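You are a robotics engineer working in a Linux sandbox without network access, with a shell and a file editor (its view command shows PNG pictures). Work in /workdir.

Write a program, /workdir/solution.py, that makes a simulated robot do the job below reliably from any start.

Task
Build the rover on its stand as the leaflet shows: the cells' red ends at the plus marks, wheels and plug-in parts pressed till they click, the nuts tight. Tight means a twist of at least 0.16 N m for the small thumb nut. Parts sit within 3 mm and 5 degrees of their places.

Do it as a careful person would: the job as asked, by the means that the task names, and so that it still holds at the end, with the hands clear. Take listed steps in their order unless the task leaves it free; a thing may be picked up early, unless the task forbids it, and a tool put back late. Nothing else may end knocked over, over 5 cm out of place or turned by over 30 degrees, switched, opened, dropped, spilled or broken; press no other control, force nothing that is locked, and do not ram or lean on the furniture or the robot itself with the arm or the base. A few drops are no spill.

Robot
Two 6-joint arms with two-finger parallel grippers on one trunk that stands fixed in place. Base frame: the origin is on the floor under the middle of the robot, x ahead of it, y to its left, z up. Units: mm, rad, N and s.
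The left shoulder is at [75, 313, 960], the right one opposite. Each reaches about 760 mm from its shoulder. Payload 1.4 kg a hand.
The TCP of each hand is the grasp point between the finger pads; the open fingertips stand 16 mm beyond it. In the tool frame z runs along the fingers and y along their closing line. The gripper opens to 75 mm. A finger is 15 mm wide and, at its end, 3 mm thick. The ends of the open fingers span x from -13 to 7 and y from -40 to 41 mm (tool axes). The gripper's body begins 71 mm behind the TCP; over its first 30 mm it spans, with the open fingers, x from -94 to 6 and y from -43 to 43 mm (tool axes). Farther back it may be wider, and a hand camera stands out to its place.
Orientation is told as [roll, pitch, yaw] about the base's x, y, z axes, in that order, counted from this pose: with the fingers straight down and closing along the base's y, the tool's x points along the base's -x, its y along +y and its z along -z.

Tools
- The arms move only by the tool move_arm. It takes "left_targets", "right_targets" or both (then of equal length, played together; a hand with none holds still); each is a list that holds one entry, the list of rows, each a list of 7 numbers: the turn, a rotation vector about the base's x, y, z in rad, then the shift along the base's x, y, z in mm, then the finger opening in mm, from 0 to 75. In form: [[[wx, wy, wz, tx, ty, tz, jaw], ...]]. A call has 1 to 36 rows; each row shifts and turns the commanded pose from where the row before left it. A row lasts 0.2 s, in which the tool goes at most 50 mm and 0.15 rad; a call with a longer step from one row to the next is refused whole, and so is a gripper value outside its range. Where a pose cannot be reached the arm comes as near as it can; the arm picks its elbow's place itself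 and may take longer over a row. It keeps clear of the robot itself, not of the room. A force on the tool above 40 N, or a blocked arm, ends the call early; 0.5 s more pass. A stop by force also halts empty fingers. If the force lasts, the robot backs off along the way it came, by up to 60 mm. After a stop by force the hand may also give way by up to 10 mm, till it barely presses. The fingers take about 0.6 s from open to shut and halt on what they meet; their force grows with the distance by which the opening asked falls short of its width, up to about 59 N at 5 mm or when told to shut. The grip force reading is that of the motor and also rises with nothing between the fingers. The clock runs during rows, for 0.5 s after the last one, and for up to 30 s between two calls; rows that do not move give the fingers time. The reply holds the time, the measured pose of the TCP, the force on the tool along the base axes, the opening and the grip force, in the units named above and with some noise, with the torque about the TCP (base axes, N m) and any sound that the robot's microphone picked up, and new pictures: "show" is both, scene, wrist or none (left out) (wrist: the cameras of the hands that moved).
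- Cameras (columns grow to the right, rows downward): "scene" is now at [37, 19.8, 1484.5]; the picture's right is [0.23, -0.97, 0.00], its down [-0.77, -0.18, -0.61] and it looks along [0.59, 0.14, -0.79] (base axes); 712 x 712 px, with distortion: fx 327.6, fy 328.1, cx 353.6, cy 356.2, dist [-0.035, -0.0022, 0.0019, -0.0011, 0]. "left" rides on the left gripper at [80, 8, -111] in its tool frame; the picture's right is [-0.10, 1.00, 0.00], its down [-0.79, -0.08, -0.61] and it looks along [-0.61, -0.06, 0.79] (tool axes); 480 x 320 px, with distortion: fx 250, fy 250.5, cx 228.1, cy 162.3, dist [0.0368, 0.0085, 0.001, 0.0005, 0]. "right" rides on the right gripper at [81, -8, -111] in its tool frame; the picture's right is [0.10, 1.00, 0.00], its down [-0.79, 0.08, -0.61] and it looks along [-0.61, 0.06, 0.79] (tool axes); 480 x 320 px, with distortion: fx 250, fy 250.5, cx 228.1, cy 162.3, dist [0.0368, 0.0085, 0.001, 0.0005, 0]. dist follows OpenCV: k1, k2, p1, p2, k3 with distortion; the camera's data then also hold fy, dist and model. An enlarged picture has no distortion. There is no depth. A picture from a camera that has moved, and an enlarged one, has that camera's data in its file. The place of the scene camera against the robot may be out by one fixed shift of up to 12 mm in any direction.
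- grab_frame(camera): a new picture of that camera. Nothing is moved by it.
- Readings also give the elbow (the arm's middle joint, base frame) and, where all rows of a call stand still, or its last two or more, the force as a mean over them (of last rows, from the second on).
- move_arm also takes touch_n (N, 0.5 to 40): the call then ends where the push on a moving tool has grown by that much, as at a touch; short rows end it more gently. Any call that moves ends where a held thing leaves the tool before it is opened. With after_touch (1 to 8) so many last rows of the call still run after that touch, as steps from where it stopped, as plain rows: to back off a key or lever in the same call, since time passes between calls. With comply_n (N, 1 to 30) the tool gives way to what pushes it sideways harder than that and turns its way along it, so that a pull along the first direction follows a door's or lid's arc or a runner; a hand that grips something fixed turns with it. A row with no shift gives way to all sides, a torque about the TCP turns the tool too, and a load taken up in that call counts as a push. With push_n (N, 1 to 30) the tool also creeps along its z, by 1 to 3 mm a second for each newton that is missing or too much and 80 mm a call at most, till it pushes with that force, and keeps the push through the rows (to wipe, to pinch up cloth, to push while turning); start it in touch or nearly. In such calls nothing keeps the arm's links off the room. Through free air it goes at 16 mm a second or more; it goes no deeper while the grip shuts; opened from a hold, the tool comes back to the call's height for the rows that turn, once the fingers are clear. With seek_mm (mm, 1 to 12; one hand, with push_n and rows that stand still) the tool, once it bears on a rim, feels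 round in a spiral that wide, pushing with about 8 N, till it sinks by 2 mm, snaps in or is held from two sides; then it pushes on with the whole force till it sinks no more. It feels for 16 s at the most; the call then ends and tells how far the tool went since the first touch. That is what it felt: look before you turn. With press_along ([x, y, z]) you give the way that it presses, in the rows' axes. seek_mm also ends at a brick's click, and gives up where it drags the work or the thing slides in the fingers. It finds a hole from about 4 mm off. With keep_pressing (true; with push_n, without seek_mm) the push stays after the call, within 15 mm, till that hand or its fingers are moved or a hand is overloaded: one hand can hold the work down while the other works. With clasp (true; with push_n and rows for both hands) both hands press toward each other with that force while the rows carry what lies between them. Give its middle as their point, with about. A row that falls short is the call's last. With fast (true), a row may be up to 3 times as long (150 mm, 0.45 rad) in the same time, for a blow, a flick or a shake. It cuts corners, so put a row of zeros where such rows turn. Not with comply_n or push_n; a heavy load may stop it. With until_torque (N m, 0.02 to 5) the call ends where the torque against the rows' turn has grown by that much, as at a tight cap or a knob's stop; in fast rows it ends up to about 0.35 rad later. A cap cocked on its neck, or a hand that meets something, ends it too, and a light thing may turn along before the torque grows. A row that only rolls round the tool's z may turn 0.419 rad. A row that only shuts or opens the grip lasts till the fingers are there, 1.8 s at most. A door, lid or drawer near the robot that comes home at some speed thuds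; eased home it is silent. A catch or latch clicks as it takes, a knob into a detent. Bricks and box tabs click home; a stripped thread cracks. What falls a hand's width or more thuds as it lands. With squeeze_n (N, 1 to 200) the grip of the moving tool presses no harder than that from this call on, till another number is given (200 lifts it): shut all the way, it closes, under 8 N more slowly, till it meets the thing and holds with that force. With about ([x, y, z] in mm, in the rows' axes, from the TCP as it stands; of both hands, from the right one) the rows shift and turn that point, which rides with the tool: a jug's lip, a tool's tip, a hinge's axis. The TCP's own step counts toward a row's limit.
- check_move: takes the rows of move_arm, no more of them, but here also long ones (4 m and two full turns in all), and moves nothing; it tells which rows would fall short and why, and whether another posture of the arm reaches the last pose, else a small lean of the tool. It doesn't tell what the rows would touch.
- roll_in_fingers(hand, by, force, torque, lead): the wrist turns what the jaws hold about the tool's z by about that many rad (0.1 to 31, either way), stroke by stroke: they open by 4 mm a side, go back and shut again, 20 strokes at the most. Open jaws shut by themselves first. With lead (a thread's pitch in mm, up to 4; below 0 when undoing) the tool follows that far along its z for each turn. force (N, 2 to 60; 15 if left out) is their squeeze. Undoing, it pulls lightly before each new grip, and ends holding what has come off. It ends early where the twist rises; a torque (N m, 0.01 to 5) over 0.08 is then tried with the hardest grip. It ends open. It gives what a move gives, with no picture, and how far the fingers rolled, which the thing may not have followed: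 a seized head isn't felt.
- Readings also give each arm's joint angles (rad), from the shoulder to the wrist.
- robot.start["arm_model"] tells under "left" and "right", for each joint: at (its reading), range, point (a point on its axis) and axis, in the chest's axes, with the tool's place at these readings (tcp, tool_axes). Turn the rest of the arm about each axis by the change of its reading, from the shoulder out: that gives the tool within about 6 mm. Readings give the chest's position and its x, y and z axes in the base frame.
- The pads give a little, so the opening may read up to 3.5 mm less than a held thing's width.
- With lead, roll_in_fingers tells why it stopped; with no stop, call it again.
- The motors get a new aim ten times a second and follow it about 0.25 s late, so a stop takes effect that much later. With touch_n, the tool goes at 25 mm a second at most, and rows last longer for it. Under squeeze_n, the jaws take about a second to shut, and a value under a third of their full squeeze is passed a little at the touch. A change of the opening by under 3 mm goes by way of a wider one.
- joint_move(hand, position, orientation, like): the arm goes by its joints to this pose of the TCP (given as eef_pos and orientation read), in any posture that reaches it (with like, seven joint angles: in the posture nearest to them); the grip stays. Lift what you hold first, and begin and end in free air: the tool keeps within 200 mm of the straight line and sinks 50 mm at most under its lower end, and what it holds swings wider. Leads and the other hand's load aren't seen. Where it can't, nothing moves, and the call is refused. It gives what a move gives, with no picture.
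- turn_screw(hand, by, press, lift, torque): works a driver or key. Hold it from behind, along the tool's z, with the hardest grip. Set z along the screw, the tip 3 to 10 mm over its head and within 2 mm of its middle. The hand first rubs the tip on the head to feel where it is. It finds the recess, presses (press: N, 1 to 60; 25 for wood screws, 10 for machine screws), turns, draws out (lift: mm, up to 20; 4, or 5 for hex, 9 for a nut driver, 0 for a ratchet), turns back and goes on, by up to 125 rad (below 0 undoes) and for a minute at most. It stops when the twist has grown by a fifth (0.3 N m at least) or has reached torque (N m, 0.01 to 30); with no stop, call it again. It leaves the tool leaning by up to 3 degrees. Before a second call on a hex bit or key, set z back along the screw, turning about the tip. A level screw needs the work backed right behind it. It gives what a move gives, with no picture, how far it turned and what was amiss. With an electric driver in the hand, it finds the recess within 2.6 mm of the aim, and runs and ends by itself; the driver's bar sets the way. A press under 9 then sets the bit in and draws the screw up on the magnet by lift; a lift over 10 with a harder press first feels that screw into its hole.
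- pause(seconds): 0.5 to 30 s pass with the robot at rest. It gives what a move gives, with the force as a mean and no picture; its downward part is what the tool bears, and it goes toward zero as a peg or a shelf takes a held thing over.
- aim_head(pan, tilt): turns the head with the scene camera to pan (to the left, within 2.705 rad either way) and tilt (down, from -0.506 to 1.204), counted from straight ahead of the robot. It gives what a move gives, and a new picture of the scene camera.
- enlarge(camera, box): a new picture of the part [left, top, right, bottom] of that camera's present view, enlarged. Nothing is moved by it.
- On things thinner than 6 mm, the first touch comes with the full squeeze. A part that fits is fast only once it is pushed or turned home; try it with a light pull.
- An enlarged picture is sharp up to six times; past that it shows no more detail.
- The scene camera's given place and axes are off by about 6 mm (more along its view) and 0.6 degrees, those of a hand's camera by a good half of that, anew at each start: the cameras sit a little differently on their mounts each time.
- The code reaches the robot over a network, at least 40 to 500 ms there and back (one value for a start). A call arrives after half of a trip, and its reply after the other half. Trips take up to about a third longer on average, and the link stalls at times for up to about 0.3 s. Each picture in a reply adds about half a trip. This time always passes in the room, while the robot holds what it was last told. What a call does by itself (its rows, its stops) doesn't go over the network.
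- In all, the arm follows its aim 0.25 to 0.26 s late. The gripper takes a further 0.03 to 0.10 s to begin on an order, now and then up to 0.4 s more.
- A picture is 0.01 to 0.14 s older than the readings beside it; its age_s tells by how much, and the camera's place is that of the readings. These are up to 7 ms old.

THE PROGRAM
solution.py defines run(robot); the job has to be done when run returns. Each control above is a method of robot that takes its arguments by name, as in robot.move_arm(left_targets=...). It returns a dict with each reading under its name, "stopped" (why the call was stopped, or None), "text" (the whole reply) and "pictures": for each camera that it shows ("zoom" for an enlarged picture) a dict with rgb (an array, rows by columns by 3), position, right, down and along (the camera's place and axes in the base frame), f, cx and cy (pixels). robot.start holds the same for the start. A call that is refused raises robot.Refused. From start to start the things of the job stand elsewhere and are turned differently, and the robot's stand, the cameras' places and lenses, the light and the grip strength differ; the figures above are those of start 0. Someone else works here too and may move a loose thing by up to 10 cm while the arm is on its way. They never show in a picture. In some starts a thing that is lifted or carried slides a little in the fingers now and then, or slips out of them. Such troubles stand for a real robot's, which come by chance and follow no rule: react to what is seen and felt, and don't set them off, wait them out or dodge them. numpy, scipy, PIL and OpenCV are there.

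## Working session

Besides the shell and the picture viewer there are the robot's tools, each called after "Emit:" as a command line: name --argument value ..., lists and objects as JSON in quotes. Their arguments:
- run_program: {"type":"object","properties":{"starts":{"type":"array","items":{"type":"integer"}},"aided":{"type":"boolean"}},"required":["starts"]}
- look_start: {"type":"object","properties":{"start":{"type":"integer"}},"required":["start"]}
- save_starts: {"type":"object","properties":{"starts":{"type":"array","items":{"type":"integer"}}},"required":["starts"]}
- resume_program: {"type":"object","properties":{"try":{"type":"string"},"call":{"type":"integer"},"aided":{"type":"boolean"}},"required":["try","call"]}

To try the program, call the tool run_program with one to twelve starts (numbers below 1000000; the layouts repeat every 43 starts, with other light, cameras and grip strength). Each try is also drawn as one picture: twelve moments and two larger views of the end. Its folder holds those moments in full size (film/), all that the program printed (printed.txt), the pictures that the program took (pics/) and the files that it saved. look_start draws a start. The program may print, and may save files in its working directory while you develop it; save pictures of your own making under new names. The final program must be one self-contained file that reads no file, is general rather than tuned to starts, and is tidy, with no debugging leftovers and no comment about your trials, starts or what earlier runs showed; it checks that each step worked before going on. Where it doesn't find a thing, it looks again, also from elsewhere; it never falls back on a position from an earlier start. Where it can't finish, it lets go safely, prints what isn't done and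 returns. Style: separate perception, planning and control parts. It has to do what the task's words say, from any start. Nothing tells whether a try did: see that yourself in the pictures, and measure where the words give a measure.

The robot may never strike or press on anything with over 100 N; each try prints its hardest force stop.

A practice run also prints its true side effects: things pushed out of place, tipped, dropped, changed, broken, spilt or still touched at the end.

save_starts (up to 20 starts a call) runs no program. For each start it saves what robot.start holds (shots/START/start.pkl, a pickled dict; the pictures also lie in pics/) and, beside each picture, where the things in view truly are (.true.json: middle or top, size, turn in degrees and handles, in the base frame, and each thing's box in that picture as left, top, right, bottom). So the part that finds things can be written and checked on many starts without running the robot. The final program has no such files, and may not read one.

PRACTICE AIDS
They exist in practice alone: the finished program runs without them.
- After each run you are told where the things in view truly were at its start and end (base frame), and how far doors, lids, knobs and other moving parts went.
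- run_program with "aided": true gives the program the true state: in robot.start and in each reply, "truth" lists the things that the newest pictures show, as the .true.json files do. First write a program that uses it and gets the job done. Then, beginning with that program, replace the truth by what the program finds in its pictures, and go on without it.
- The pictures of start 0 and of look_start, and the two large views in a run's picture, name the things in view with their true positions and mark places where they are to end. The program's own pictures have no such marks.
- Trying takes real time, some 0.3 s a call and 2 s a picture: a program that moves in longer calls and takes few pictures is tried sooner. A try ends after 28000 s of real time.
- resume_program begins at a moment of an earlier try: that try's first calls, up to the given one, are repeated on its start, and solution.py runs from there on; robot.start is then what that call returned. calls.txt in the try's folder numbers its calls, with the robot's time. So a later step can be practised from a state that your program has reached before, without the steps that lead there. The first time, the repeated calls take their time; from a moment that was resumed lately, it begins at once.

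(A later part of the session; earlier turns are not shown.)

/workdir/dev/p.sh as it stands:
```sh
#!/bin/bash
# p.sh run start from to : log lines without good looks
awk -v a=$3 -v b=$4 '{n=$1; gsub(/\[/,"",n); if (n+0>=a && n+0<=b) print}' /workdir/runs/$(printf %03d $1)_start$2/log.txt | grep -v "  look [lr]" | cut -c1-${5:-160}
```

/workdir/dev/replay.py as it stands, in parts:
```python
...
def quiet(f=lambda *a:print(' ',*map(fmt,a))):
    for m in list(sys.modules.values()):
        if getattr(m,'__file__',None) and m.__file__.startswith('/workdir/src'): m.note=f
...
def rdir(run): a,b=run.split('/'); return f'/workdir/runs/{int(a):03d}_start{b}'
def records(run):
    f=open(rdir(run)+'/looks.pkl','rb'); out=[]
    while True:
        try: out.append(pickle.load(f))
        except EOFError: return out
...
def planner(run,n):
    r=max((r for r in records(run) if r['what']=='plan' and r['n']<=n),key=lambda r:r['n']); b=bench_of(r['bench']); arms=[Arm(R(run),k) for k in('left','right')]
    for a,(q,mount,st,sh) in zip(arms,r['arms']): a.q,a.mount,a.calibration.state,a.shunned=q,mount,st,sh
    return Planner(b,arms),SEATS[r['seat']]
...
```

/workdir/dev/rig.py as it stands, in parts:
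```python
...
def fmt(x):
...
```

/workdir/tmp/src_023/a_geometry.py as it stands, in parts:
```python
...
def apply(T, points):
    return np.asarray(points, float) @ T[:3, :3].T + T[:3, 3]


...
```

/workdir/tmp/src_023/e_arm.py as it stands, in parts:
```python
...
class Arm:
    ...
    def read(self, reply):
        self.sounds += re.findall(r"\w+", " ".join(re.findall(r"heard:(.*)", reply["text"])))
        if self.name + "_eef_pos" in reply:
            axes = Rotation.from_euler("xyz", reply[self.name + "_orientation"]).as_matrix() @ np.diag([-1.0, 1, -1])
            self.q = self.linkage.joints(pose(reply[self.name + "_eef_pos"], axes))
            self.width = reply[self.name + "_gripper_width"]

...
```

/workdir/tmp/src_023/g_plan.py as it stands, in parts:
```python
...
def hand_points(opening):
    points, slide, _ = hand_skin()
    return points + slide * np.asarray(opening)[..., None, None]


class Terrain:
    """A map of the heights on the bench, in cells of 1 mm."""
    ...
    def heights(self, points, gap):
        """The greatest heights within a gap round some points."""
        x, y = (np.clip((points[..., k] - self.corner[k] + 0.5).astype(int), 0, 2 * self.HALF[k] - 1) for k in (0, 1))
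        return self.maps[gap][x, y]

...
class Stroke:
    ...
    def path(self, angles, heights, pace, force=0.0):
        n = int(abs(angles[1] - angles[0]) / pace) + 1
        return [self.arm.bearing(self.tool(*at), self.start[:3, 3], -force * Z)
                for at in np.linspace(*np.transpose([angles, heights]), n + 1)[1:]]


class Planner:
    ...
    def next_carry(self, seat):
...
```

```bash
cd /workdir && cat src/b_models.py
```

```text
from a_geometry import *


# ======================================================================
# The kit and the hand: shapes, colours, ways to hold each part, and the leaflet's steps
# ======================================================================

RED, BLACK, WHITE, HOLE = (180, 62, 56), (60, 60, 59), (232, 230, 222), (32, 20, 18)
MAT, WOOD, STEEL, BRASS = (48, 84, 64), (160, 137, 101), (160, 158, 150), (180, 132, 38)
TEAL, PURPLE, GREEN, BLUE = (42, 150, 142), (109, 59, 159), (50, 130, 66), (52, 84, 165)
ORANGE, YELLOW, NYLON, PLUG = (225, 119, 42), (235, 185, 32), (204, 201, 191), (38, 38, 38)

X, Y, Z = np.eye(3)
ALONG_Y, HALF_TURN = rot_x(-np.pi / 2), rot_z(np.pi)

CHASSIS_HEIGHT, BOARD_HEIGHT = 35.4, 10.0
POSTS = [(70, 0), (-16, 50), (-16, -50)]
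POST_HEIGHT, DECK_LEVEL, DECK_THICKNESS = 39.5, 28.0, 5.0


def both_sides(solids):
    return solids + [Solid(s.points * [1, -1, 1], s.colour, s.plain, s.shiny) for s in solids]


def placed(solids, place=(0, 0, 0), axes=None):
    return [s.at(place, axes) for s in solids]


def keyed(half_x, half_y, cut):
    """A rectangle with the corner cut off that keys a plug."""
    return [(half_x, -half_y), (half_x, half_y), (cut - half_x, half_y), (-half_x, half_y - cut), (-half_x, -half_y)]


def chassis_solids():
    """The chassis on its stand; z is 0 on the plate, and the rover's nose points along -x."""
    plate = rounded([(94, -66), (94, 66), (-52, 66), (-102, 48), (-102, -48), (-52, -66)], 8)
    solids = [prism(plate, -5, 0, RED), box(-100, 98.5, -54, 54, -CHASSIS_HEIGHT, 8.6 - CHASSIS_HEIGHT, (50, 45, 45)),
              cylinder(10.2, 0, 0.05, HOLE).at((-65, 0, 0)), prism(keyed(4.25, 18.25, 3.3), 0, 0.05, HOLE).at((-90, 0, 0))]
    for x in (-80, 80):
        solids += both_sides(placed([cylinder(3.5, 0, 0.05, (70, 30, 28), 16),
                                     cylinder(2, 0, 0.1, STEEL, 8, plain=True, shiny=True)], (x, 40, 0)))
    for x, y in POSTS:
        solids += placed([cylinder(2.85, 0, 30.2, (150, 45, 40), 12),
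                          lathe([(2.85, 30.2), (2.85, 37.8), (2, POST_HEIGHT)], STEEL, 12, shiny=True)], (x, y, 0))
    cell_bay = [box(-9, 9, -32.2, 32.2, 0, 0.1, BLACK)] + both_sides(
        [box(-7.7, 7.7, 33.4, 36.3, 0, 13.8, BLACK), box(9.6, 12.2, 22.2, 27.7, 0, 9, BLACK),
         box(-12.2, -9.6, 22.2, 27.7, 0, 9, BLACK)])
    plus = [box(-4.7, 4.7, -1.1, 1.1, 0, 0.1, WHITE), box(-1.1, 1.1, -4.7, 4.7, 0, 0.1, WHITE)]
    solids += placed(cell_bay, (-32, 0, 0)) + placed(cell_bay, (3, 0, 0))
    solids += placed(plus, (-35, -44, 0)) + placed(plus, (8, -44, 0))
    motor_bay = [box(-12.4, 12.4, 9.4, 62, 0, 0.1, BLACK), box(-12.5, 12.5, 6.7, 9.4, 0, 10.8, BLACK)]
    for s in (1, -1):
        motor_bay += [box(13.2 * s, 15.7 * s, 12.2, 21.7, 0, 10.6, BLACK), box(13.2 * s, 15.7 * s, 50.3, 62.4, 0, 10.6, BLACK),
                      box(6 * s, 15.6 * s, 62.6, 65.1, 0, 10.7, BLACK)]
    return solids + placed(both_sides(motor_bay), (39, 0, 0))


class Kind:
    """A type of part.

    pinches: (point between the pads, closing direction, width, cost) for each way to hold it.
    bites: (how far beyond the TCP that point lies, cost).
    axis: the axis about which it is round, if any. twins: further turns that map it onto itself.
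    mark: the colour by which it is spotted. depth: how far it slides from first contact till it is home.
    push: the force in N with which it is first pressed, if it has to click.
    """

    def __init__(self, name, solids, pinches, mark, depth, push=0, axis=None, twins=(), bites=((11, 0), (13.5, 0.9))):
        self.name, self.shape, self.pinches, self.mark, self.bites = name, Shape(solids), pinches, mark, bites
        self.depth, self.push, self.axis, self.twins = depth, push, axis, [np.eye(3), *twins]
        self.middle = (self.shape.points.min(axis=0) + self.shape.points.max(axis=0)) / 2
        self.radius = np.linalg.norm(self.shape.points - self.middle, axis=1).max()


def upright_pinches(x, heights, closing, width, cost=0.0):
    """Pinches one over the other: the higher, the less sure."""
    return [((x, 0, z), closing, width, cost + 0.25 * k) for k, z in enumerate(heights)]


CELL = Kind(
    "cell", placed([cylinder(8.85, -16.8, 32.5, TEAL), cylinder(8.85, -32.3, -16.8, (195, 54, 46)),
                    cylinder(7.3, 32, 32.6, STEEL, shiny=True)], axes=ALONG_Y),
    [((0, 0, 0), X, 18, 0), ((0, 11, 0), X, 18, 1.2), ((0, -11, 0), X, 18, 1.2), ((0, 0, 0), Y, 65, 2)],
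    TEAL, 13.7, push=16, axis=Y, bites=((11, 0), (13, 0.5)))

MOTOR = Kind(
    "motor", [box(-12.5, 12.5, -22, 0, -12.5, 12.5, (170, 125, 35), shiny=True)] + placed(
        [cylinder(12.4, -51.8, -22, STEEL, shiny=True), cylinder(4.9, 0, 5.6, STEEL, 12, shiny=True),
         cylinder(2.5, 5.6, 16.4, STEEL, 12, shiny=True)], axes=ALONG_Y),
    [((0, -26, 0), X, 25, 0), ((0, -26, 3), X, 25, 0.3)]
    + [((0, y, 0), rot_y(a) @ X, 25, 0.5) for a in np.radians([-36, -30, -24, -18, -10, 10, 18, 24, 30, 36]) for y in (-30, -33)],
    BRASS, 11, twins=[rot_y(k * np.pi / 2) for k in (1, 2, 3)], bites=((11, 0), (13.5, 0.5)))

WHEEL = Kind(
    "wheel", placed([lathe([(26, -9), (27.9, -7), (27.9, 7), (26, 9)], (48, 48, 48), 40),
                     cylinder(21, -9.1, 9.1, YELLOW, 32)], axes=ALONG_Y),
    [((0, 0, 0), X, 56, 0), ((0, 3, 0), X, 56, 1), ((0, -3, 0), X, 56, 1), ((0, 0, 20), Y, 18, 2)],
    YELLOW, 11, push=10, axis=Y, twins=[HALF_TURN], bites=((5, 0), (11, 0.5)))

SPACER = Kind(
    "spacer", [cylinder(6.4, -13.95, 13.95, (135, 122, 100), shiny=True), cylinder(6.38, -14, 14, STEEL, shiny=True),
               cylinder(3.3, -14.05, 14.05, (58, 55, 48), 16)],
    upright_pinches(0, (5, 8), X, 12.6) + [((3, 0, 0), Z, 28, 0.5)], STEEL, POST_HEIGHT, axis=Z, twins=[rot_x(np.pi)],
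    bites=((9, 0), (11.5, 0.1), (14, 0.8)))

NUT = Kind(
    "nut", [cylinder(11.1, -2.5, 6.5, BRASS, shiny=True), cylinder(7, -6.5, -2.5, (140, 100, 28), shiny=True),
            cylinder(3.3, -6.55, 6.55, (60, 40, 15), 16)],
    upright_pinches(0, (1.5, 3, 4.5), X, 22.5) + [((0, 0, -0.5), X, 22.5, 1), ((0, 0, -4.8), X, 14, 2), ((3, 0, 0), Z, 13, 2)],
    BRASS, POST_HEIGHT - DECK_LEVEL - DECK_THICKNESS, axis=Z)

DECK = Kind(
    "deck", [prism(rounded([(84, -62), (84, 62), (-44, 62), (-44, -62)], 8), 0, DECK_THICKNESS, NYLON),
             prism(keyed(16.5, 21.6, 7), 5, 15, PLUG).at((20.2, 0, 0)), prism(keyed(8.5, 12.6, 6.4), 5, 15, PLUG).at((-28.7, 0, 0)),
             cylinder(9.45, 5, 15, PLUG).at((62.2, -41, 0))]
    + [cylinder(3.3, -0.05, 5.05, (58, 55, 48), 16).at((x, y, 0)) for x, y in POSTS],
    upright_pinches(20.2, (12.5, 14), Y, 43.2) + upright_pinches(20.2, (12.5, 14), X, 33, 0.1)
    + upright_pinches(-26.5, (12.5, 14), Y, 25.2, 1.5),
    NYLON, POST_HEIGHT - DECK_LEVEL)

LINE_SENSOR = Kind(
    "line sensor", [prism(keyed(4, 18, 3.3), 0, 9.5, PLUG), box(-6.9, 6.9, -22.9, 22.9, 9.5, 20.2, PURPLE)]
    + [box(1.6, 4.9, y - 1.65, y + 1.65, 20.2, 20.3, WHITE) for y in (-16, -8, 0, 8, 16)],
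    upright_pinches(0, (17.5, 19), X, 14) + upright_pinches(0, (17.5, 19), Y, 46, 0.2)
    + [((x, 0, z), Y, 46, 1) for x in (-3.5, 3.5) for z in (12, 17)] + [((0, 0, 12), X, 14, 1)]
    + [((x, 0, 10), Z, 20.3, 2) for x in (-2, 2)],
    PURPLE, 9.5, push=14)

CASTER = Kind(
    "caster", [lathe([(4, 0), (6, 2), (7.3, 4.5)], STEEL, 16, plain=True, shiny=True), cylinder(10, 4.5, 14.5, NYLON, shiny=True),
               lathe([(13.4, 14.5), (13.4, 25.5), (12.7, 26.2)], NYLON, 32, shiny=True)],
    upright_pinches(0, (23, 24.5), X, 27) + [((0, 0, 13.1), Z, 26.2, 1.5), ((0, 0, 17.5), X, 27, 1.5), ((0, 0, 9.5), X, 20, 2.5)],
    NYLON, 14.5, push=13, axis=Z)

MODULE = Kind(
    "control module", [prism(keyed(13, 18, 4.5), 0, 7.2, PLUG), box(-16.9, 16.9, -21.9, 21.9, 7.2, 16.5, GREEN),
                       box(-3.9, 10, -2.8, 11.1, 16.5, 17.7, BLACK), box(-5.3, 11.6, -4.3, 12.5, 16.5, 16.8, STEEL, shiny=True),
                       box(6.7, 15.6, -15.9, -7.9, 16.5, 19.3, STEEL, shiny=True),
                       box(-3.9, 0.2, -13.9, -9.9, 16.5, 18.4, (195, 54, 46))],
    upright_pinches(0, (15, 16.3), Y, 44) + upright_pinches(0, (15, 16.3), X, 34, 0.1)
    + [((0, 0, 10), Y, 44, 1), ((0, 0, 10), X, 34, 1.5), ((0, 0, 3.6), Y, 36, 2.5), ((0, 0, 3.6), X, 26, 2.5)],
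    GREEN, 7.2, push=16)

RANGER = Kind(
    "distance sensor", [prism(keyed(5, 10, 3.3), 0, 7.2, PLUG), box(-8.9, 8.9, -12.7, 12.7, 7.2, 14.4, BLUE),
                        box(3.1, 6, -21.8, 21.8, 15, 34.7, BLUE)]
    + both_sides(placed([cylinder(7.9, -7.85, 3.1, STEEL, shiny=True), cylinder(6.25, -7.95, -7.85, PLUG)],
                        (0, 12.5, 25.4), rot_y(np.pi / 2))),
    upright_pinches(2.5, (23, 27), Y, 43.6) + [((-1, 0, 25.4), Y, 43.6, 1), ((0, 0, 10.8), X, 17.8, 2), ((0, 0, 10.8), Y, 25.4, 2)]
    + [((-1, y, 25.4), X, 14, 2) for y in (-12.5, 12.5)],
    BLUE, 7.2, push=16)

BEACON = Kind(
    "beacon", [cylinder(6.5, 0, 7, PLUG), cylinder(10.4, 7, 11.8, PLUG),
               lathe([(10.45, 11.8), (10.45, 23.8), (9.7, 26.4), (7.8, 28.3), (5.2, 29)], ORANGE)],
    upright_pinches(0, (17, 20), X, 21) + [((0, 0, 14.5), Z, 29, 1.5)], ORANGE, 7, push=16, axis=Z)


class Seat:
    """Where a part belongs, in the chassis's frame, and the direction from which it comes."""

    def __init__(self, name, kind, place, axes=None, entry=Z):
        self.name, self.kind, self.pose, self.entry = name, kind, pose(place, axes), entry


ON_DECK = DECK_LEVEL + 7.8
POST_NAMES = ("rear", "left", "right")
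STEPS = [
    Seat("rear cell", CELL, (3, 0, 9)), Seat("front cell", CELL, (-32, 0, 9)),
    Seat("line sensor", LINE_SENSOR, (-90, 0, -9.5)), Seat("caster", CASTER, (-65, 0, -14.5)),
    Seat("left motor", MOTOR, (39, 62, 12.5)), Seat("right motor", MOTOR, (39, -62, 12.5), HALF_TURN),
    Seat("left wheel", WHEEL, (39, 76.6, 12.5), entry=Y), Seat("right wheel", WHEEL, (39, -76.6, 12.5), HALF_TURN, -Y),
    *[Seat(name + " spacer", SPACER, (x, y, 14)) for name, (x, y) in zip(POST_NAMES, POSTS)],
    Seat("deck", DECK, (0, 0, DECK_LEVEL)),
    *[Seat(name + " nut", NUT, (x, y, DECK_LEVEL + DECK_THICKNESS + 6.5)) for name, (x, y) in zip(POST_NAMES, POSTS)],
    Seat("beacon", BEACON, (62.2, -41, ON_DECK)), Seat("distance sensor", RANGER, (-28.7, 0, ON_DECK)),
    Seat("control module", MODULE, (20.2, 0, ON_DECK))]


class Tray:
    """A wooden board with nests for parts; z is 0 on its top. side is +1 left of the chassis."""

    def __init__(self, side, bounds, fittings, nests):
        self.side, self.bounds = side, bounds
        self.nests = [(kind, pose(place, axes)) for kind, place, axes in nests]
        rims = [rim.at((*at[:2, 3], 0), at[:3, :3]) for kind, at in self.nests for rim in NEST_RIMS.get(kind, [])]
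        self.shape = Shape([box(*bounds, -BOARD_HEIGHT, 0, WOOD)] + fittings + rims)


def rim(x0, x1, y0, y1, height):
    return box(x0, x1, y0, y1, 0, height, (140, 115, 85), plain=True)


NEST_RIMS = {
    CELL: both_sides([rim(9.5, 15, 22, 28, 6), rim(-15, -9.5, 22, 28, 6)]),
    MOTOR: [rim(s * 13.2, s * 19, y0, y1, 8) for s in (1, -1) for y0, y1 in ((-50, -40), (-12, 3))],
    WHEEL: both_sides([rim(-17, 17, 9.5, 12.5, 8)]) + [rim(s * 20, s * 26, -9, 9, 8) for s in (1, -1)],
    LINE_SENSOR: [rim(-7.5, 7.5, -21.5, 21.5, 6)], MODULE: [rim(-17.7, 17.7, -22.7, 22.7, 7.1)],
    RANGER: [rim(-9, 9, -13, 13, 5)], BEACON: [rim(-7.5, 7.5, -7.5, 7.5, 5)]}

TRAYS = [
    Tray(+1, (-255, 44.3, -60, 179.7),
         placed([cylinder(14.9, 0, 16.7, (175, 152, 113)), cylinder(10.8, 16.7, 16.75, (85, 68, 45))], (-215.2, -5, 0))
         + [cylinder(2.2, 0, 8, STEEL, 8, plain=True, shiny=True).at((0, y, 0)) for y in (0, 60, 120)],
         [(CELL, (-219, 119.6, 9), None), (CELL, (-164, 119.6, 9), None), (LINE_SENSOR, (-155, -5, 0), None),
          (MOTOR, (-85, 31.9, 12.5), None), (WHEEL, (-81.2, 130.1, 28), None)]),
    Tray(-1, (-104.8, 194.6, -144.8, 94.8), [],
         [(NUT, (0, y, 6.5), None) for y in (-60, 0, 60)]
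         + [(MODULE, (57, 50, 0), None), (RANGER, (115, 50, 0), None), (BEACON, (167, 50, 0), None),
            (DECK, (91.8, -73.1, 12), None), (MOTOR, (-70, 13.2, 12.5), HALF_TURN), (WHEEL, (-53.8, -95.1, 28), HALF_TURN)])]

CHASSIS = Shape(chassis_solids())

# A finger's cross-sections in the tool frame: z, its span in x, and its span in y beyond half the opening.
FINGER_SECTIONS = np.array([(16, -5, 4.7, 0.3, 2.2), (14.3, -6.1, 6.3, -0.15, 2.45), (-13.35, -32.5, 6.3, 0.9, 7.5),
                            (-40.6, -57.2, 5.65, 3.2, 19.6), (-53.8, -86, 6.3, 3.3, 24.3), (-68, -88, 6.4, 3.9, 24.3)])
PINCH_POINT = np.array([0, 0, 11.0])
WIDEST_JAW = 75.0


def finger_shape(side):
    rings = [[(x, side * y, z) for x in (x0, x1) for y in (y0, y1)] for z, x0, x1, y0, y1 in FINGER_SECTIONS]
    return Shape([Solid(a + b, (52, 52, 54)) for a, b in zip(rings, rings[1:])])


FINGERS = {side: finger_shape(side) for side in (1, -1)}
PALM = Shape([box(-94, 6, -43, 43, -100, -68, None, plain=True)])

# The plate that carries the robot's arms, in the base frame.
PLATE_FRONT, PLATE_SIDE, PLATE_BOTTOM, PLATE_TOP = 153.0, 438.0, 800.0, 878.0
PLATE = Shape([box(-100, PLATE_FRONT, -PLATE_SIDE, PLATE_SIDE, PLATE_TOP - 60, PLATE_TOP, None, plain=True)])
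```

```bash
cd /workdir && dev/p.sh 23 25 205 345 150; echo ...; dev/p.sh 23 25 619 670 150
```

```text
208 left <0.8 0.9 0.5 | 0.2 -1.1 -0.4> 0.85 239
208 carry left motor left cost 1.4 w25 +12 +14 (37, 0, 86, 0.26) (37, 0, 86, 0.11) from [404. 411. 752.]
213 locate motor <0.2 0.1 -0.3 | 0.7 -1.1 -0.4> True [0.84] 198
216 locate motor <0.3 0.5 0.0 | 0.1 -0.0 -0.5> True [0.80] 206
218 down <-0.2 0.4 0.1 | -1.2 -0.4 1.0>
220 shut 24.90 25 <0.2 -0.3 -0.1 | 0.7 0.0 -0.4> <-0.0 -0.2 -0.1 | 0.1 0.5 -0.2>
222 grasped <1.6 0.4 0.2 | 0.3 0.5 -0.6> 0.85 201
223 lifted 3.81
226 hold <-0.0 -0.1 -0.1 | 0.2 0.0 -0.0> 0.84 205
229 hold <0.0 -0.3 -0.1 | -0.1 0.0 -0.1> 0.83 204
230 ready <-0.2 -0.2 -0.1 | -0.5 0.2 0.4>
231 probe 0.97 <0.3 0.0 0.0 | -0.8 0.8 4.3> 11
234 hold <0.1 0.0 -0.1 | -0.1 0.0 -0.0> 0.84 199
234 seen <-0.4 -0.2 0.3 | 0.3 0.6 3.5>
235 felt <-0.5 0.4 0.0 | 0.3 0.8 3.5>
238 hold <0.0 -0.1 -0.2 | -0.0 0.1 0.0> 0.86 205
238 seen <-0.9 0.2 0.2 | 0.3 0.7 3.2>
240 !! The motor has not gone in.
245 hold <-0.2 -0.2 0.0 | -0.0 -0.0 0.1> 0.83 201
248 hold <-0.1 0.0 -0.1 | 0.0 0.0 -0.0> 0.84 203
249 ready <-0.0 -0.1 -0.2 | -0.0 0.3 0.4>
250 probe 0.97 <0.5 0.4 0.2 | -0.9 1.0 2.9> 11
253 hold <0.1 0.0 -0.1 | -0.0 0.0 -0.1> 0.83 203
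253 seen <-0.2 0.2 0.4 | 0.2 0.6 3.4>
254 felt <-0.5 0.4 0.0 | 0.1 0.5 3.7>
257 hold <-0.0 -0.0 -0.0 | 0.0 0.0 -0.0> 0.83 205
257 seen <-0.6 0.2 0.0 | 0.3 0.7 3.3>
259 !! The motor has not gone in.
264 hold <-0.1 -0.2 0.1 | 0.0 -0.1 0.0> 0.84 224
267 hold <-0.0 0.0 0.0 | 0.0 -0.0 -0.1> 0.86 225
269 ready <0.0 0.1 -0.1 | 0.3 0.1 0.4>
270 probe 0.97 <0.3 0.2 0.1 | -0.5 0.7 3.7> 11
273 hold <0.1 0.0 -0.1 | -0.0 0.0 -0.0> 0.83 225
273 seen <0.2 0.2 0.4 | 0.3 0.6 3.5>
274 felt <-0.1 0.8 0.2 | 0.7 1.1 3.4>
277 hold <0.0 -0.0 -0.1 | 0.0 0.0 -0.0> 0.86 225
277 seen <-0.3 0.3 0.3 | 0.3 0.7 3.4>
279 !! The motor has not gone in.
284 hold <-0.1 -0.2 0.2 | 0.0 -0.1 0.0> 0.82 227
287 hold <-0.0 0.1 0.0 | 0.1 -0.0 -0.1> 0.88 224
288 ready <0.1 -0.1 -0.0 | -0.3 -0.4 -0.7>
289 probe 0.97 <0.4 -0.2 0.1 | -0.8 0.1 5.9> 11
292 hold <0.0 0.2 -0.1 | -0.0 0.0 -0.0> 0.85 203
292 seen <-0.3 0.0 0.2 | -0.0 0.6 3.6>
293 felt <-0.4 0.6 0.3 | -0.0 1.4 3.2>
296 hold <0.1 -0.0 -0.0 | -0.0 -0.0 0.0> 0.87 223
296 seen <-0.5 0.2 0.3 | -0.0 0.7 3.4>
298 !! The motor has not gone in.
303 hold <-0.2 -0.1 0.2 | 0.1 -0.1 0.0> 0.88 198
310 left <1.1 -0.2 -0.4 | -0.1 -0.2 -0.3> 0.85 195
310 carry left motor left cost 2.8 w25 +12 +14 (30, 0, 81, 0.28) (30, 0, 81, 0.1) from [404. 411. 752.]
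315 locate motor <-0.2 -0.5 -1.2 | 0.2 -0.7 0.2> True [0.89] 217
318 locate motor <-0.2 -0.2 -0.0 | 0.1 0.0 0.1> True [0.89] 226
320 down <-0.3 0.2 -0.0 | -0.4 -0.8 0.6>
321 shut 24.40 25 <-0.1 0.2 -0.1 | -0.3 -0.7 -0.5> <0.2 0.0 -0.0 | 0.1 0.1 -1.1>
323 grasped <-0.0 0.6 -0.1 | 0.5 0.1 1.2> 0.88 211
324 lifted 1.94
327 hold <-0.1 -0.1 -0.1 | -0.0 0.0 0.1> 0.88 214
330 hold <-0.1 -0.1 0.1 | -0.0 0.0 -0.0> 0.87 212
332 ready <0.3 0.1 0.1 | -0.4 0.5 -0.6>
333 probe 1.04 <0.4 0.2 0.3 | 0.9 2.7 3.8> 11
336 hold <0.0 0.1 -0.0 | 0.1 0.0 -0.1> 0.89 214
336 seen <-0.0 -0.1 -0.0 | 0.7 -0.6 4.1>
337 felt <-0.5 0.4 0.1 | 0.8 -0.2 4.0>
340 hold <-0.0 0.0 0.1 | 0.0 -0.0 -0.0> 0.87 212
340 seen <-0.7 -0.1 0.0 | 0.7 -0.5 4.0>
342 !! The motor has not gone in.
...
619 !! The motor has not gone in.
624 hold <-0.0 -0.0 -0.0 | -0.0 -0.0 -0.0> 0.87 215
630 left <1.4 -1.0 0.4 | 0.1 -0.8 -0.2> 0.86 214
630 carry left motor left cost 6.9 w25 +12 +14 (30, 0, 81, 0.28) (30, 0, 81, 0.1) from [404. 411. 752.]
635 locate motor <0.8 -0.9 0.1 | 0.2 -1.1 -0.1> True [0.85] 215
638 locate motor <-0.5 -0.2 -0.1 | 0.1 -0.3 0.6> True [0.85] 231
639 down <0.2 -0.4 0.1 | 0.4 0.1 1.9>
641 shut 24.60 25 <-0.2 0.1 -0.0 | -1.0 -0.8 -0.7> <-0.0 -0.1 0.1 | -0.4 -0.1 -0.8>
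643 grasped <-0.1 0.7 0.1 | 0.4 0.1 1.4> 0.85 205
644 lifted 1.95
647 hold <-0.1 -0.2 -0.0 | -0.0 0.0 0.1> 0.85 206
650 hold <0.0 -0.0 -0.0 | 0.0 0.0 0.0> 0.85 206
651 ready <-0.0 -0.3 -0.1 | 0.3 -0.0 -0.0>
652 probe 1.03 <0.2 0.2 -0.3 | -0.3 -0.7 4.9> 11
655 hold <-0.0 0.0 0.1 | 0.0 0.0 -0.1> 0.88 206
655 seen <-0.3 -0.2 0.0 | 0.8 -0.5 1.0>
659 left <0.2 -0.7 0.4 | -0.1 -0.2 -0.2> 0.89 210
659 === left motor OK t 957 cpu 52 real 1576
659 carry right motor right cost 0.6 w25 +12 +14 (14, 0, 67, 0.25) (14, 0, 67, 0.16) from [ 397. -183.  762.]
665 locate motor <0.7 -0.0 0.6 | 0.0 0.2 0.3> True [0.89] 174
668 locate motor <-0.2 0.2 -0.2 | -0.1 0.1 0.1> True [0.86] 179
669 down <-0.0 -0.2 0.3 | 1.6 0.6 1.4>
```

```bash
cd /workdir && dev/p.sh 23 25 140 665 150 | grep -E "carry|seen|grasped|probe|left <" | cut -c1-110; python3 dev/replay.py zoom 23/25 234 336 655 plain 234 336 655
```

```text
149 probe 1.62 <0.3 0.2 0.0 | -0.4 0.8 1.7> 9.50
154 left <0.5 -0.6 0.2 | 0.1 -0.2 0.2> 0.82 290
154 carry caster right cost 0.1 w27 +12 +8 (6, -1, 45, 0.25) (7, 0, 44, 0.32) from [376.  79. 740.]
168 grasped <-0.9 0.6 0.0 | -0.6 -0.8 -0.9> 0.97 87
180 probe 1.86 <-0.3 0.3 -0.1 | -1.5 -0.3 8.2> 14.50
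185 left <0.2 -0.5 0.0 | -0.3 -0.0 -0.3> 0.97 68
185 carry left motor left cost 5.4 w25 +12 +12 (0, 0, 52, 0.24) (0, 0, 52, 0.32) from [521. 191. 762.] -> [404
198 grasped <0.1 -0.1 0.4 | 0.6 -0.1 -0.4> 0.88 223
208 left <0.8 0.9 0.5 | 0.2 -1.1 -0.4> 0.85 239
208 carry left motor left cost 1.4 w25 +12 +14 (37, 0, 86, 0.26) (37, 0, 86, 0.11) from [404. 411. 752.]
222 grasped <1.6 0.4 0.2 | 0.3 0.5 -0.6> 0.85 201
231 probe 0.97 <0.3 0.0 0.0 | -0.8 0.8 4.3> 11
234 seen <-0.4 -0.2 0.3 | 0.3 0.6 3.5>
238 seen <-0.9 0.2 0.2 | 0.3 0.7 3.2>
250 probe 0.97 <0.5 0.4 0.2 | -0.9 1.0 2.9> 11
253 seen <-0.2 0.2 0.4 | 0.2 0.6 3.4>
257 seen <-0.6 0.2 0.0 | 0.3 0.7 3.3>
270 probe 0.97 <0.3 0.2 0.1 | -0.5 0.7 3.7> 11
273 seen <0.2 0.2 0.4 | 0.3 0.6 3.5>
277 seen <-0.3 0.3 0.3 | 0.3 0.7 3.4>
289 probe 0.97 <0.4 -0.2 0.1 | -0.8 0.1 5.9> 11
292 seen <-0.3 0.0 0.2 | -0.0 0.6 3.6>
296 seen <-0.5 0.2 0.3 | -0.0 0.7 3.4>
310 left <1.1 -0.2 -0.4 | -0.1 -0.2 -0.3> 0.85 195
310 carry left motor left cost 2.8 w25 +12 +14 (30, 0, 81, 0.28) (30, 0, 81, 0.1) from [404. 411. 752.]
323 grasped <-0.0 0.6 -0.1 | 0.5 0.1 1.2> 0.88 211
333 probe 1.04 <0.4 0.2 0.3 | 0.9 2.7 3.8> 11
336 seen <-0.0 -0.1 -0.0 | 0.7 -0.6 4.1>
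340 seen <-0.7 -0.1 0.0 | 0.7 -0.5 4.0>
354 probe 1.03 <0.8 0.5 0.1 | 0.3 0.5 3.3> 11
357 seen <0.1 -0.2 -0.1 | 0.7 -0.6 4.1>
361 seen <-0.5 -0.3 -0.1 | 0.6 -0.5 4.0>
375 probe 1.03 <0.4 0.2 0.2 | 0.0 0.6 3.4> 11
378 seen <0.2 -0.1 0.1 | 0.5 -0.5 4.0>
382 seen <-0.8 -0.3 -0.1 | 0.3 -0.4 3.9>
397 probe 1.03 <0.3 -0.0 0.1 | -0.1 0.5 5.8> 11
400 seen <-0.4 -0.2 -0.0 | 0.6 -0.4 4.0>
404 seen <-0.6 0.2 -0.3 | 0.6 -0.4 3.9>
417 left <-0.2 -0.1 0.4 | 1.3 -0.9 0.3> 0.87 216
417 carry left motor left cost 4.2 w25 +12 +14 (37, 0, 86, 0.26) (37, 0, 86, 0.1) from [404. 411. 752.]
429 grasped <-0.1 0.1 -0.0 | 0.8 0.0 0.4> 0.80 191
441 probe 0.98 <0.2 -0.0 -0.0 | -0.5 0.1 7.6> 11
445 seen <-0.4 0.1 -0.1 | 0.9 -0.1 5.3>
449 seen <-0.9 -0.0 0.1 | 0.9 -0.2 5.1>
463 probe 0.98 <0.5 0.2 0.1 | 0.3 0.5 6.9> 11
467 seen <-0.3 -0.3 0.1 | 0.7 -0.3 5.4>
471 seen <-0.9 0.1 0.0 | 0.6 -0.1 5.0>
486 probe 0.97 <0.1 -0.1 -0.1 | -0.5 -1.0 9.3> 11
500 probe 0.98 <0.5 0.0 0.1 | 0.4 1.3 6.0> 11
503 seen <-0.4 -0.1 0.0 | 0.5 -0.3 5.5>
507 seen <-1.1 0.2 -0.0 | 0.6 -0.1 5.1>
520 left <1.3 0.3 0.3 | 1.2 -1.6 -0.2> 0.88 194
520 carry left motor left cost 5.6 w25 +12 +14 (30, 0, 81, 0.28) (30, 0, 81, 0.1) from [404. 411. 752.]
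534 grasped <0.3 0.4 -0.1 | 0.8 0.2 1.4> 0.87 210
542 probe 1.03 <-0.0 -0.3 -0.0 | 1.4 -0.3 9.6> 11
546 seen <-0.1 0.3 0.1 | 0.9 -0.6 3.5>
550 seen <-0.7 0.4 0.1 | 0.9 -0.5 3.5>
565 probe 1.03 <-0.0 -0.4 -0.0 | -0.2 0.2 6.3> 11
568 seen <-0.3 -0.3 -0.3 | 0.8 -0.2 3.9>
572 seen <-0.5 -0.1 -0.1 | 0.8 -0.4 3.8>
587 probe 1.03 <0.6 -0.0 -0.1 | 0.3 0.8 3.8> 11
590 seen <-0.3 -0.1 0.0 | 0.4 -0.5 3.7>
594 seen <-0.5 0.3 -0.1 | 0.9 -0.5 3.6>
609 probe 1.03 <-0.0 0.0 -0.0 | 0.2 1.0 6.8> 11
613 seen <-1.0 -0.3 0.0 | 0.3 -0.1 3.6>
617 seen <-0.9 -0.5 -0.2 | 0.6 -0.4 3.6>
630 left <1.4 -1.0 0.4 | 0.1 -0.8 -0.2> 0.86 214
630 carry left motor left cost 6.9 w25 +12 +14 (30, 0, 81, 0.28) (30, 0, 81, 0.1) from [404. 411. 752.]
643 grasped <-0.1 0.7 0.1 | 0.4 0.1 1.4> 0.85 205
652 probe 1.03 <0.2 0.2 -0.3 | -0.3 -0.7 4.9> 11
655 seen <-0.3 -0.2 0.0 | 0.8 -0.5 1.0>
659 left <0.2 -0.7 0.4 | -0.1 -0.2 -0.2> 0.89 210
659 carry right motor right cost 0.6 w25 +12 +14 (14, 0, 67, 0.25) (14, 0, 67, 0.16) from [ 397. -183.  762.]
```

View /workdir/tmp/ov.png

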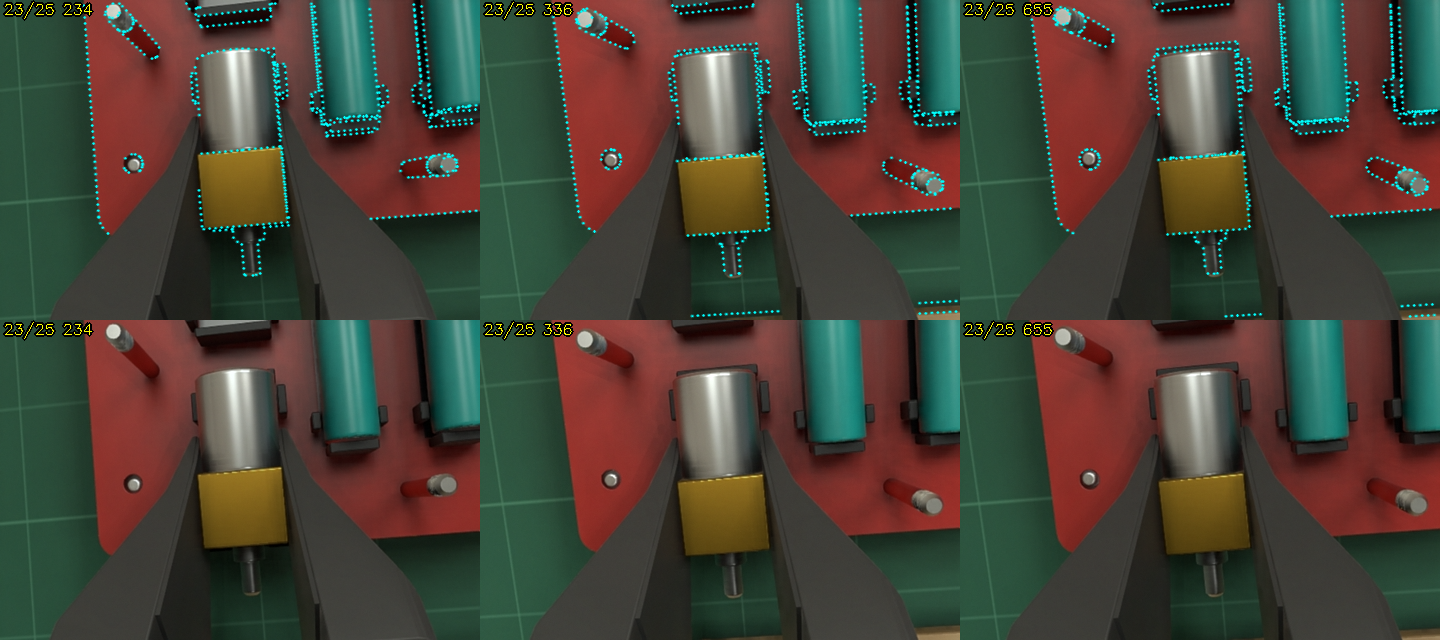

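```bash
cd /workdir && cat > tmp/t_shut.py <<'EOF'
import sys,re; sys.path[:0]=['/workdir/dev','/workdir/src']
from replay import *
import replay
quiet(lambda *a:None)
for run in sys.argv[1:]:
    recs=records(run); replay.records=lambda r,recs=recs:recs
    plans=[r for r in recs if r['what']=='plan']
    log=open(rdir(run)+'/log.txt').read().split('\n')
    for r,nx in zip(plans,[p['n'] for p in plans[1:]]+[1e9]):
        p,seat=planner(run,r['n'])
        try: c=p.next_carry(seat)
        except Trouble as e: continue
        ev=[l.split('!! ')[1][:45] for l in log if '!!' in l and r['n']<int(l.split()[0])<=nx]
        t=Terrain(p.bench,[c.part]); out=[]
        for at in (c.start,c.goal):
            P=apply(at@c.grasp,hand_points(c.width)); out+=[(P[:,2]-t.heights(P,g)).min() for g in (0,1)]
        print(run,r['n'],seat.name,'|',fmt(c).split('from')[0],'| %5.1f %5.1f | %5.1f %5.1f |'%tuple(out),'' if c.seat else 'rest',len(ev),ev[:1],flush=True)
EOF
export OMP_NUM_THREADS=1 OPENBLAS_NUM_THREADS=1
(python3 tmp/t_shut.py 23/45 23/50 23/58 23/61 23/62 23/97 > tmp/shut_a.txt &  python3 tmp/t_shut.py 23/20 23/21 23/22 23/23 23/24 23/25 > tmp/shut_b.txt; wait); cat tmp/shut_a.txt tmp/shut_b.txt > tmp/shut.txt; wc -l tmp/shut.txt; awk -F'|' '{split($3,a," "); split($4,b," "); if (a[1]<0.5 || b[1]<0.5 || $5 !~ / 0 \[/) print}' tmp/shut.txt | sort -k3,4 -s | cut -c1-190
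```

```text
247 tmp/shut.txt
23/50 757 beacon | right cost 4.1 w21 +12 +14 (29, 0, 22, 0.31) (29, 0, 22, 0.25)  |  10.3  10.3 |   6.1   3.1 |  1 ['The beacon has not gone in.']
23/61 779 beacon | right cost 6.2 w21 +12 +14 (37, 0, 14, 0.29) (37, 0, 14, 0.3)  |  10.2   5.6 |  13.0   3.0 |  2 ['The beacon has not gone in.']
23/22 825 beacon | right cost 1.7 w21 +12 +14 (37, 0, 86, 0.1) (37, 0, 86, 0.22)  |  10.0   5.7 |   8.6   2.8 |  2 ['The beacon has not gone in.']
23/22 887 beacon | right cost 0.6 w21 +12 +14 (37, 0, 86, 0.22) (37, 0, 86, 0.22)  |  12.5   6.7 |   8.6   2.8 |  17 ['beacon: the beacon is not where it was']
23/58 122 caster | left cost 11.2 w27 +12 +12 (51, 0, 0, 0.21) (52, 0, 0, 0.2)  |   5.8   5.8 |  14.1  14.1 | rest 1 ['caster: the caster has not stayed where it wa']
23/24 163 caster | left cost 4.6 w27 +12 +14 (41, -11, 74, 0.24) (29, 0, 22, 0.3)  |   4.1   4.1 |   5.5   5.5 |  1 ['The caster has not gone in.']
23/97 676 distance sensor | left cost 1.9 w44 +5 +14 (22, 0, 30, 0.28) (22, 0, 29, 0.32)  |  16.6  16.6 |  19.4  19.4 |  1 ['distance sensor: the fingers do not get round']
23/97 688 distance sensor | left cost 3.2 w14 +12 +14 (22, 0, 29, 0.29) (22, 0, 29, 0.29)  |  15.2  15.2 |  13.0  13.0 |  1 ['distance sensor: the distance sensor is not w']
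23/97 702 distance sensor | right cost 2.6 w44 +12 +14 (22, 0, 29, 0.32) (22, 0, 29, 0.23)  |  16.5  16.5 |  19.4  19.4 |  1 ['distance sensor: the distance sensor is not w']
23/97 740 distance sensor | right cost 3.0 w44 +12 +14 (26, 1, 25, 0.32) (22, 0, 29, 0.26)  |  16.5  16.5 |  19.4  19.4 |  1 ['distance sensor: the distance sensor has been']
23/97 749 distance sensor | right cost 4.8 w44 +12 +14 (36, 25, 21, 0.29) (22, 0, 29, 0.27)  |   9.7   9.7 |  19.4  19.4 |  1 ['The distance sensor has not gone in.']
23/50 58 front cell | left cost 0.9 w18 +12 +8 (14, 0, 37, 0.31) (17, 9, 37, 0.32)  |   4.9   4.9 |   3.0   2.9 |  1 ['The cell has not gone in.']
23/61 82 front cell | left cost 0.9 w18 +12 +8 (14, 0, 37, 0.31) (17, 9, 37, 0.32)  |   4.9   4.9 |   3.0   2.9 |  1 ['The cell has not gone in.']
23/21 60 front cell | left cost 0.1 w18 +12 +14 (14, 0, 37, 0.31) (14, 0, 37, 0.31)  |   3.0   3.0 |   2.9   2.9 |  1 ['front cell: the cell has slipped']
23/21 87 front cell | left cost 0.8 w18 +12 +14 (14, -2, 38, 0.31) (14, 0, 37, 0.31)  |   2.4   2.4 |   2.9   2.9 |  1 ['The cell has not gone in.']
23/24 56 front cell | left cost 0.1 w18 +12 +14 (14, 0, 37, 0.31) (14, 0, 37, 0.31)  |   3.0   3.0 |   2.9   2.9 |  2 ['The cell has not gone in.']
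23/25 77 front cell | left cost 0.9 w18 +12 +8 (14, 0, 37, 0.31) (17, 9, 37, 0.28)  |   4.9   4.9 |   3.0   2.9 |  1 ['The cell has not gone in.']
23/50 196 left motor | left cost 1.9 w25 +12 +14 (37, 0, 86, 0.26) (37, 0, 86, 0.08)  |   5.5   5.5 |  -2.2  -2.2 |  1 ['The motor has not gone in.']
23/61 213 left motor | left cost 1.8 w25 +12 +14 (30, 0, 81, 0.28) (29, 0, 81, 0.08)  |   5.7   5.7 |   0.0  -1.3 |  0 []
23/22 145 left motor | right cost 9.2 w25 +12 +8 (28, -18, 29, 0.32) (28, -17, 29, 0.31)  |   4.0   4.0 |   4.0   4.0 |  4 ['The motor has not gone in.']
23/22 229 left motor | right cost 4.7 w25 +12 +4 (22, 0, 74, 0.29) (22, 0, 74, 0.15)  |   7.9   6.0 |   5.3   3.4 |  1 ['left motor: the motor has slipped']
23/25 208 left motor | left cost 1.4 w25 +12 +14 (37, 0, 86, 0.26) (37, 0, 86, 0.11)  |   5.5   5.5 |  -2.2  -2.2 |  4 ['The motor has not gone in.']
23/25 310 left motor | left cost 2.8 w25 +12 +14 (30, 0, 81, 0.28) (30, 0, 81, 0.1)  |   5.7   5.7 |   0.0  -1.3 |  4 ['The motor has not gone in.']
23/25 417 left motor | left cost 4.2 w25 +12 +14 (37, 0, 86, 0.26) (37, 0, 86, 0.1)  |   5.5   5.5 |  -2.2  -2.2 |  4 ['The motor has not gone in.']
23/25 520 left motor | left cost 5.6 w25 +12 +14 (30, 0, 81, 0.28) (30, 0, 81, 0.1)  |   5.7   5.7 |   0.0  -1.3 |  4 ['The motor has not gone in.']
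23/61 40 rear cell | left cost 2.2 w18 +12 +6 (22, 0, 30, 0.29) (24, 9, 30, 0.3)  |   4.4   4.4 |   2.6   2.5 |  1 ['The cell has not gone in.']
23/25 28 rear cell | left cost 2.6 w18 +12 +6 (22, 0, 30, 0.29) (24, 9, 30, 0.23)  |   4.4   4.4 |   2.6   2.5 |  1 ['The cell has not gone in.']
23/97 273 rear spacer | left cost 0.0 w13 +12 +14 (0, 0, 51, 0.32) (0, 0, 52, 0.24)  |  12.0  12.0 |  12.0  12.0 |  1 ['rear spacer: the right arm was stopped: stopp']
23/62 235 right motor | right cost 2.4 w25 +12 +14 (22, 0, 74, 0.28) (22, 0, 74, 0.16)  |   4.9   2.9 |   2.3   0.4 |  1 ['right motor: the fingers have not shut on the']
23/62 249 right motor | right cost 4.2 w25 +12 +14 (22, 0, 74, 0.28) (22, 0, 74, 0.17)  |   5.1   3.2 |   2.3   0.4 |  1 ['right motor: the fingers have not shut on the']
23/20 180 right motor | right cost 0.1 w25 +12 +8 (7, 0, 45, 0.32) (7, 0, 44, 0.32)  |   6.9   6.9 |   6.9   6.8 |  1 ['The motor has not gone in.']
23/23 569 right nut | right cost 0.0 w22 +12 +14 (0, 0, 52, 0.32) (0, 0, 52, 0.32)  |   3.0   3.0 |   3.0   3.0 |  1 ['right nut: the nut is not where it was']
23/58 392 right spacer | left cost 6.3 w13 +12 +8 (37, 0, 14, 0.25) (37, 0, 14, 0.28)  |  10.6  10.6 |  10.6  10.6 |  1 ['The spacer has not gone in.']
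23/25 821 right spacer | left cost 2.7 w13 +12 +8 (36, -2, 83, 0.09) (37, 0, 86, 0.14)  |   5.4   5.4 |  15.4  15.4 |  1 ['right spacer: the spacer is not where it was']
23/25 835 right spacer | left cost 2.7 w13 +12 +8 (36, -5, 81, 0.17) (37, 0, 86, 0.13)  |   5.0   5.0 |  15.4  15.4 |  1 ['right spacer: the spacer is not where it was']
```

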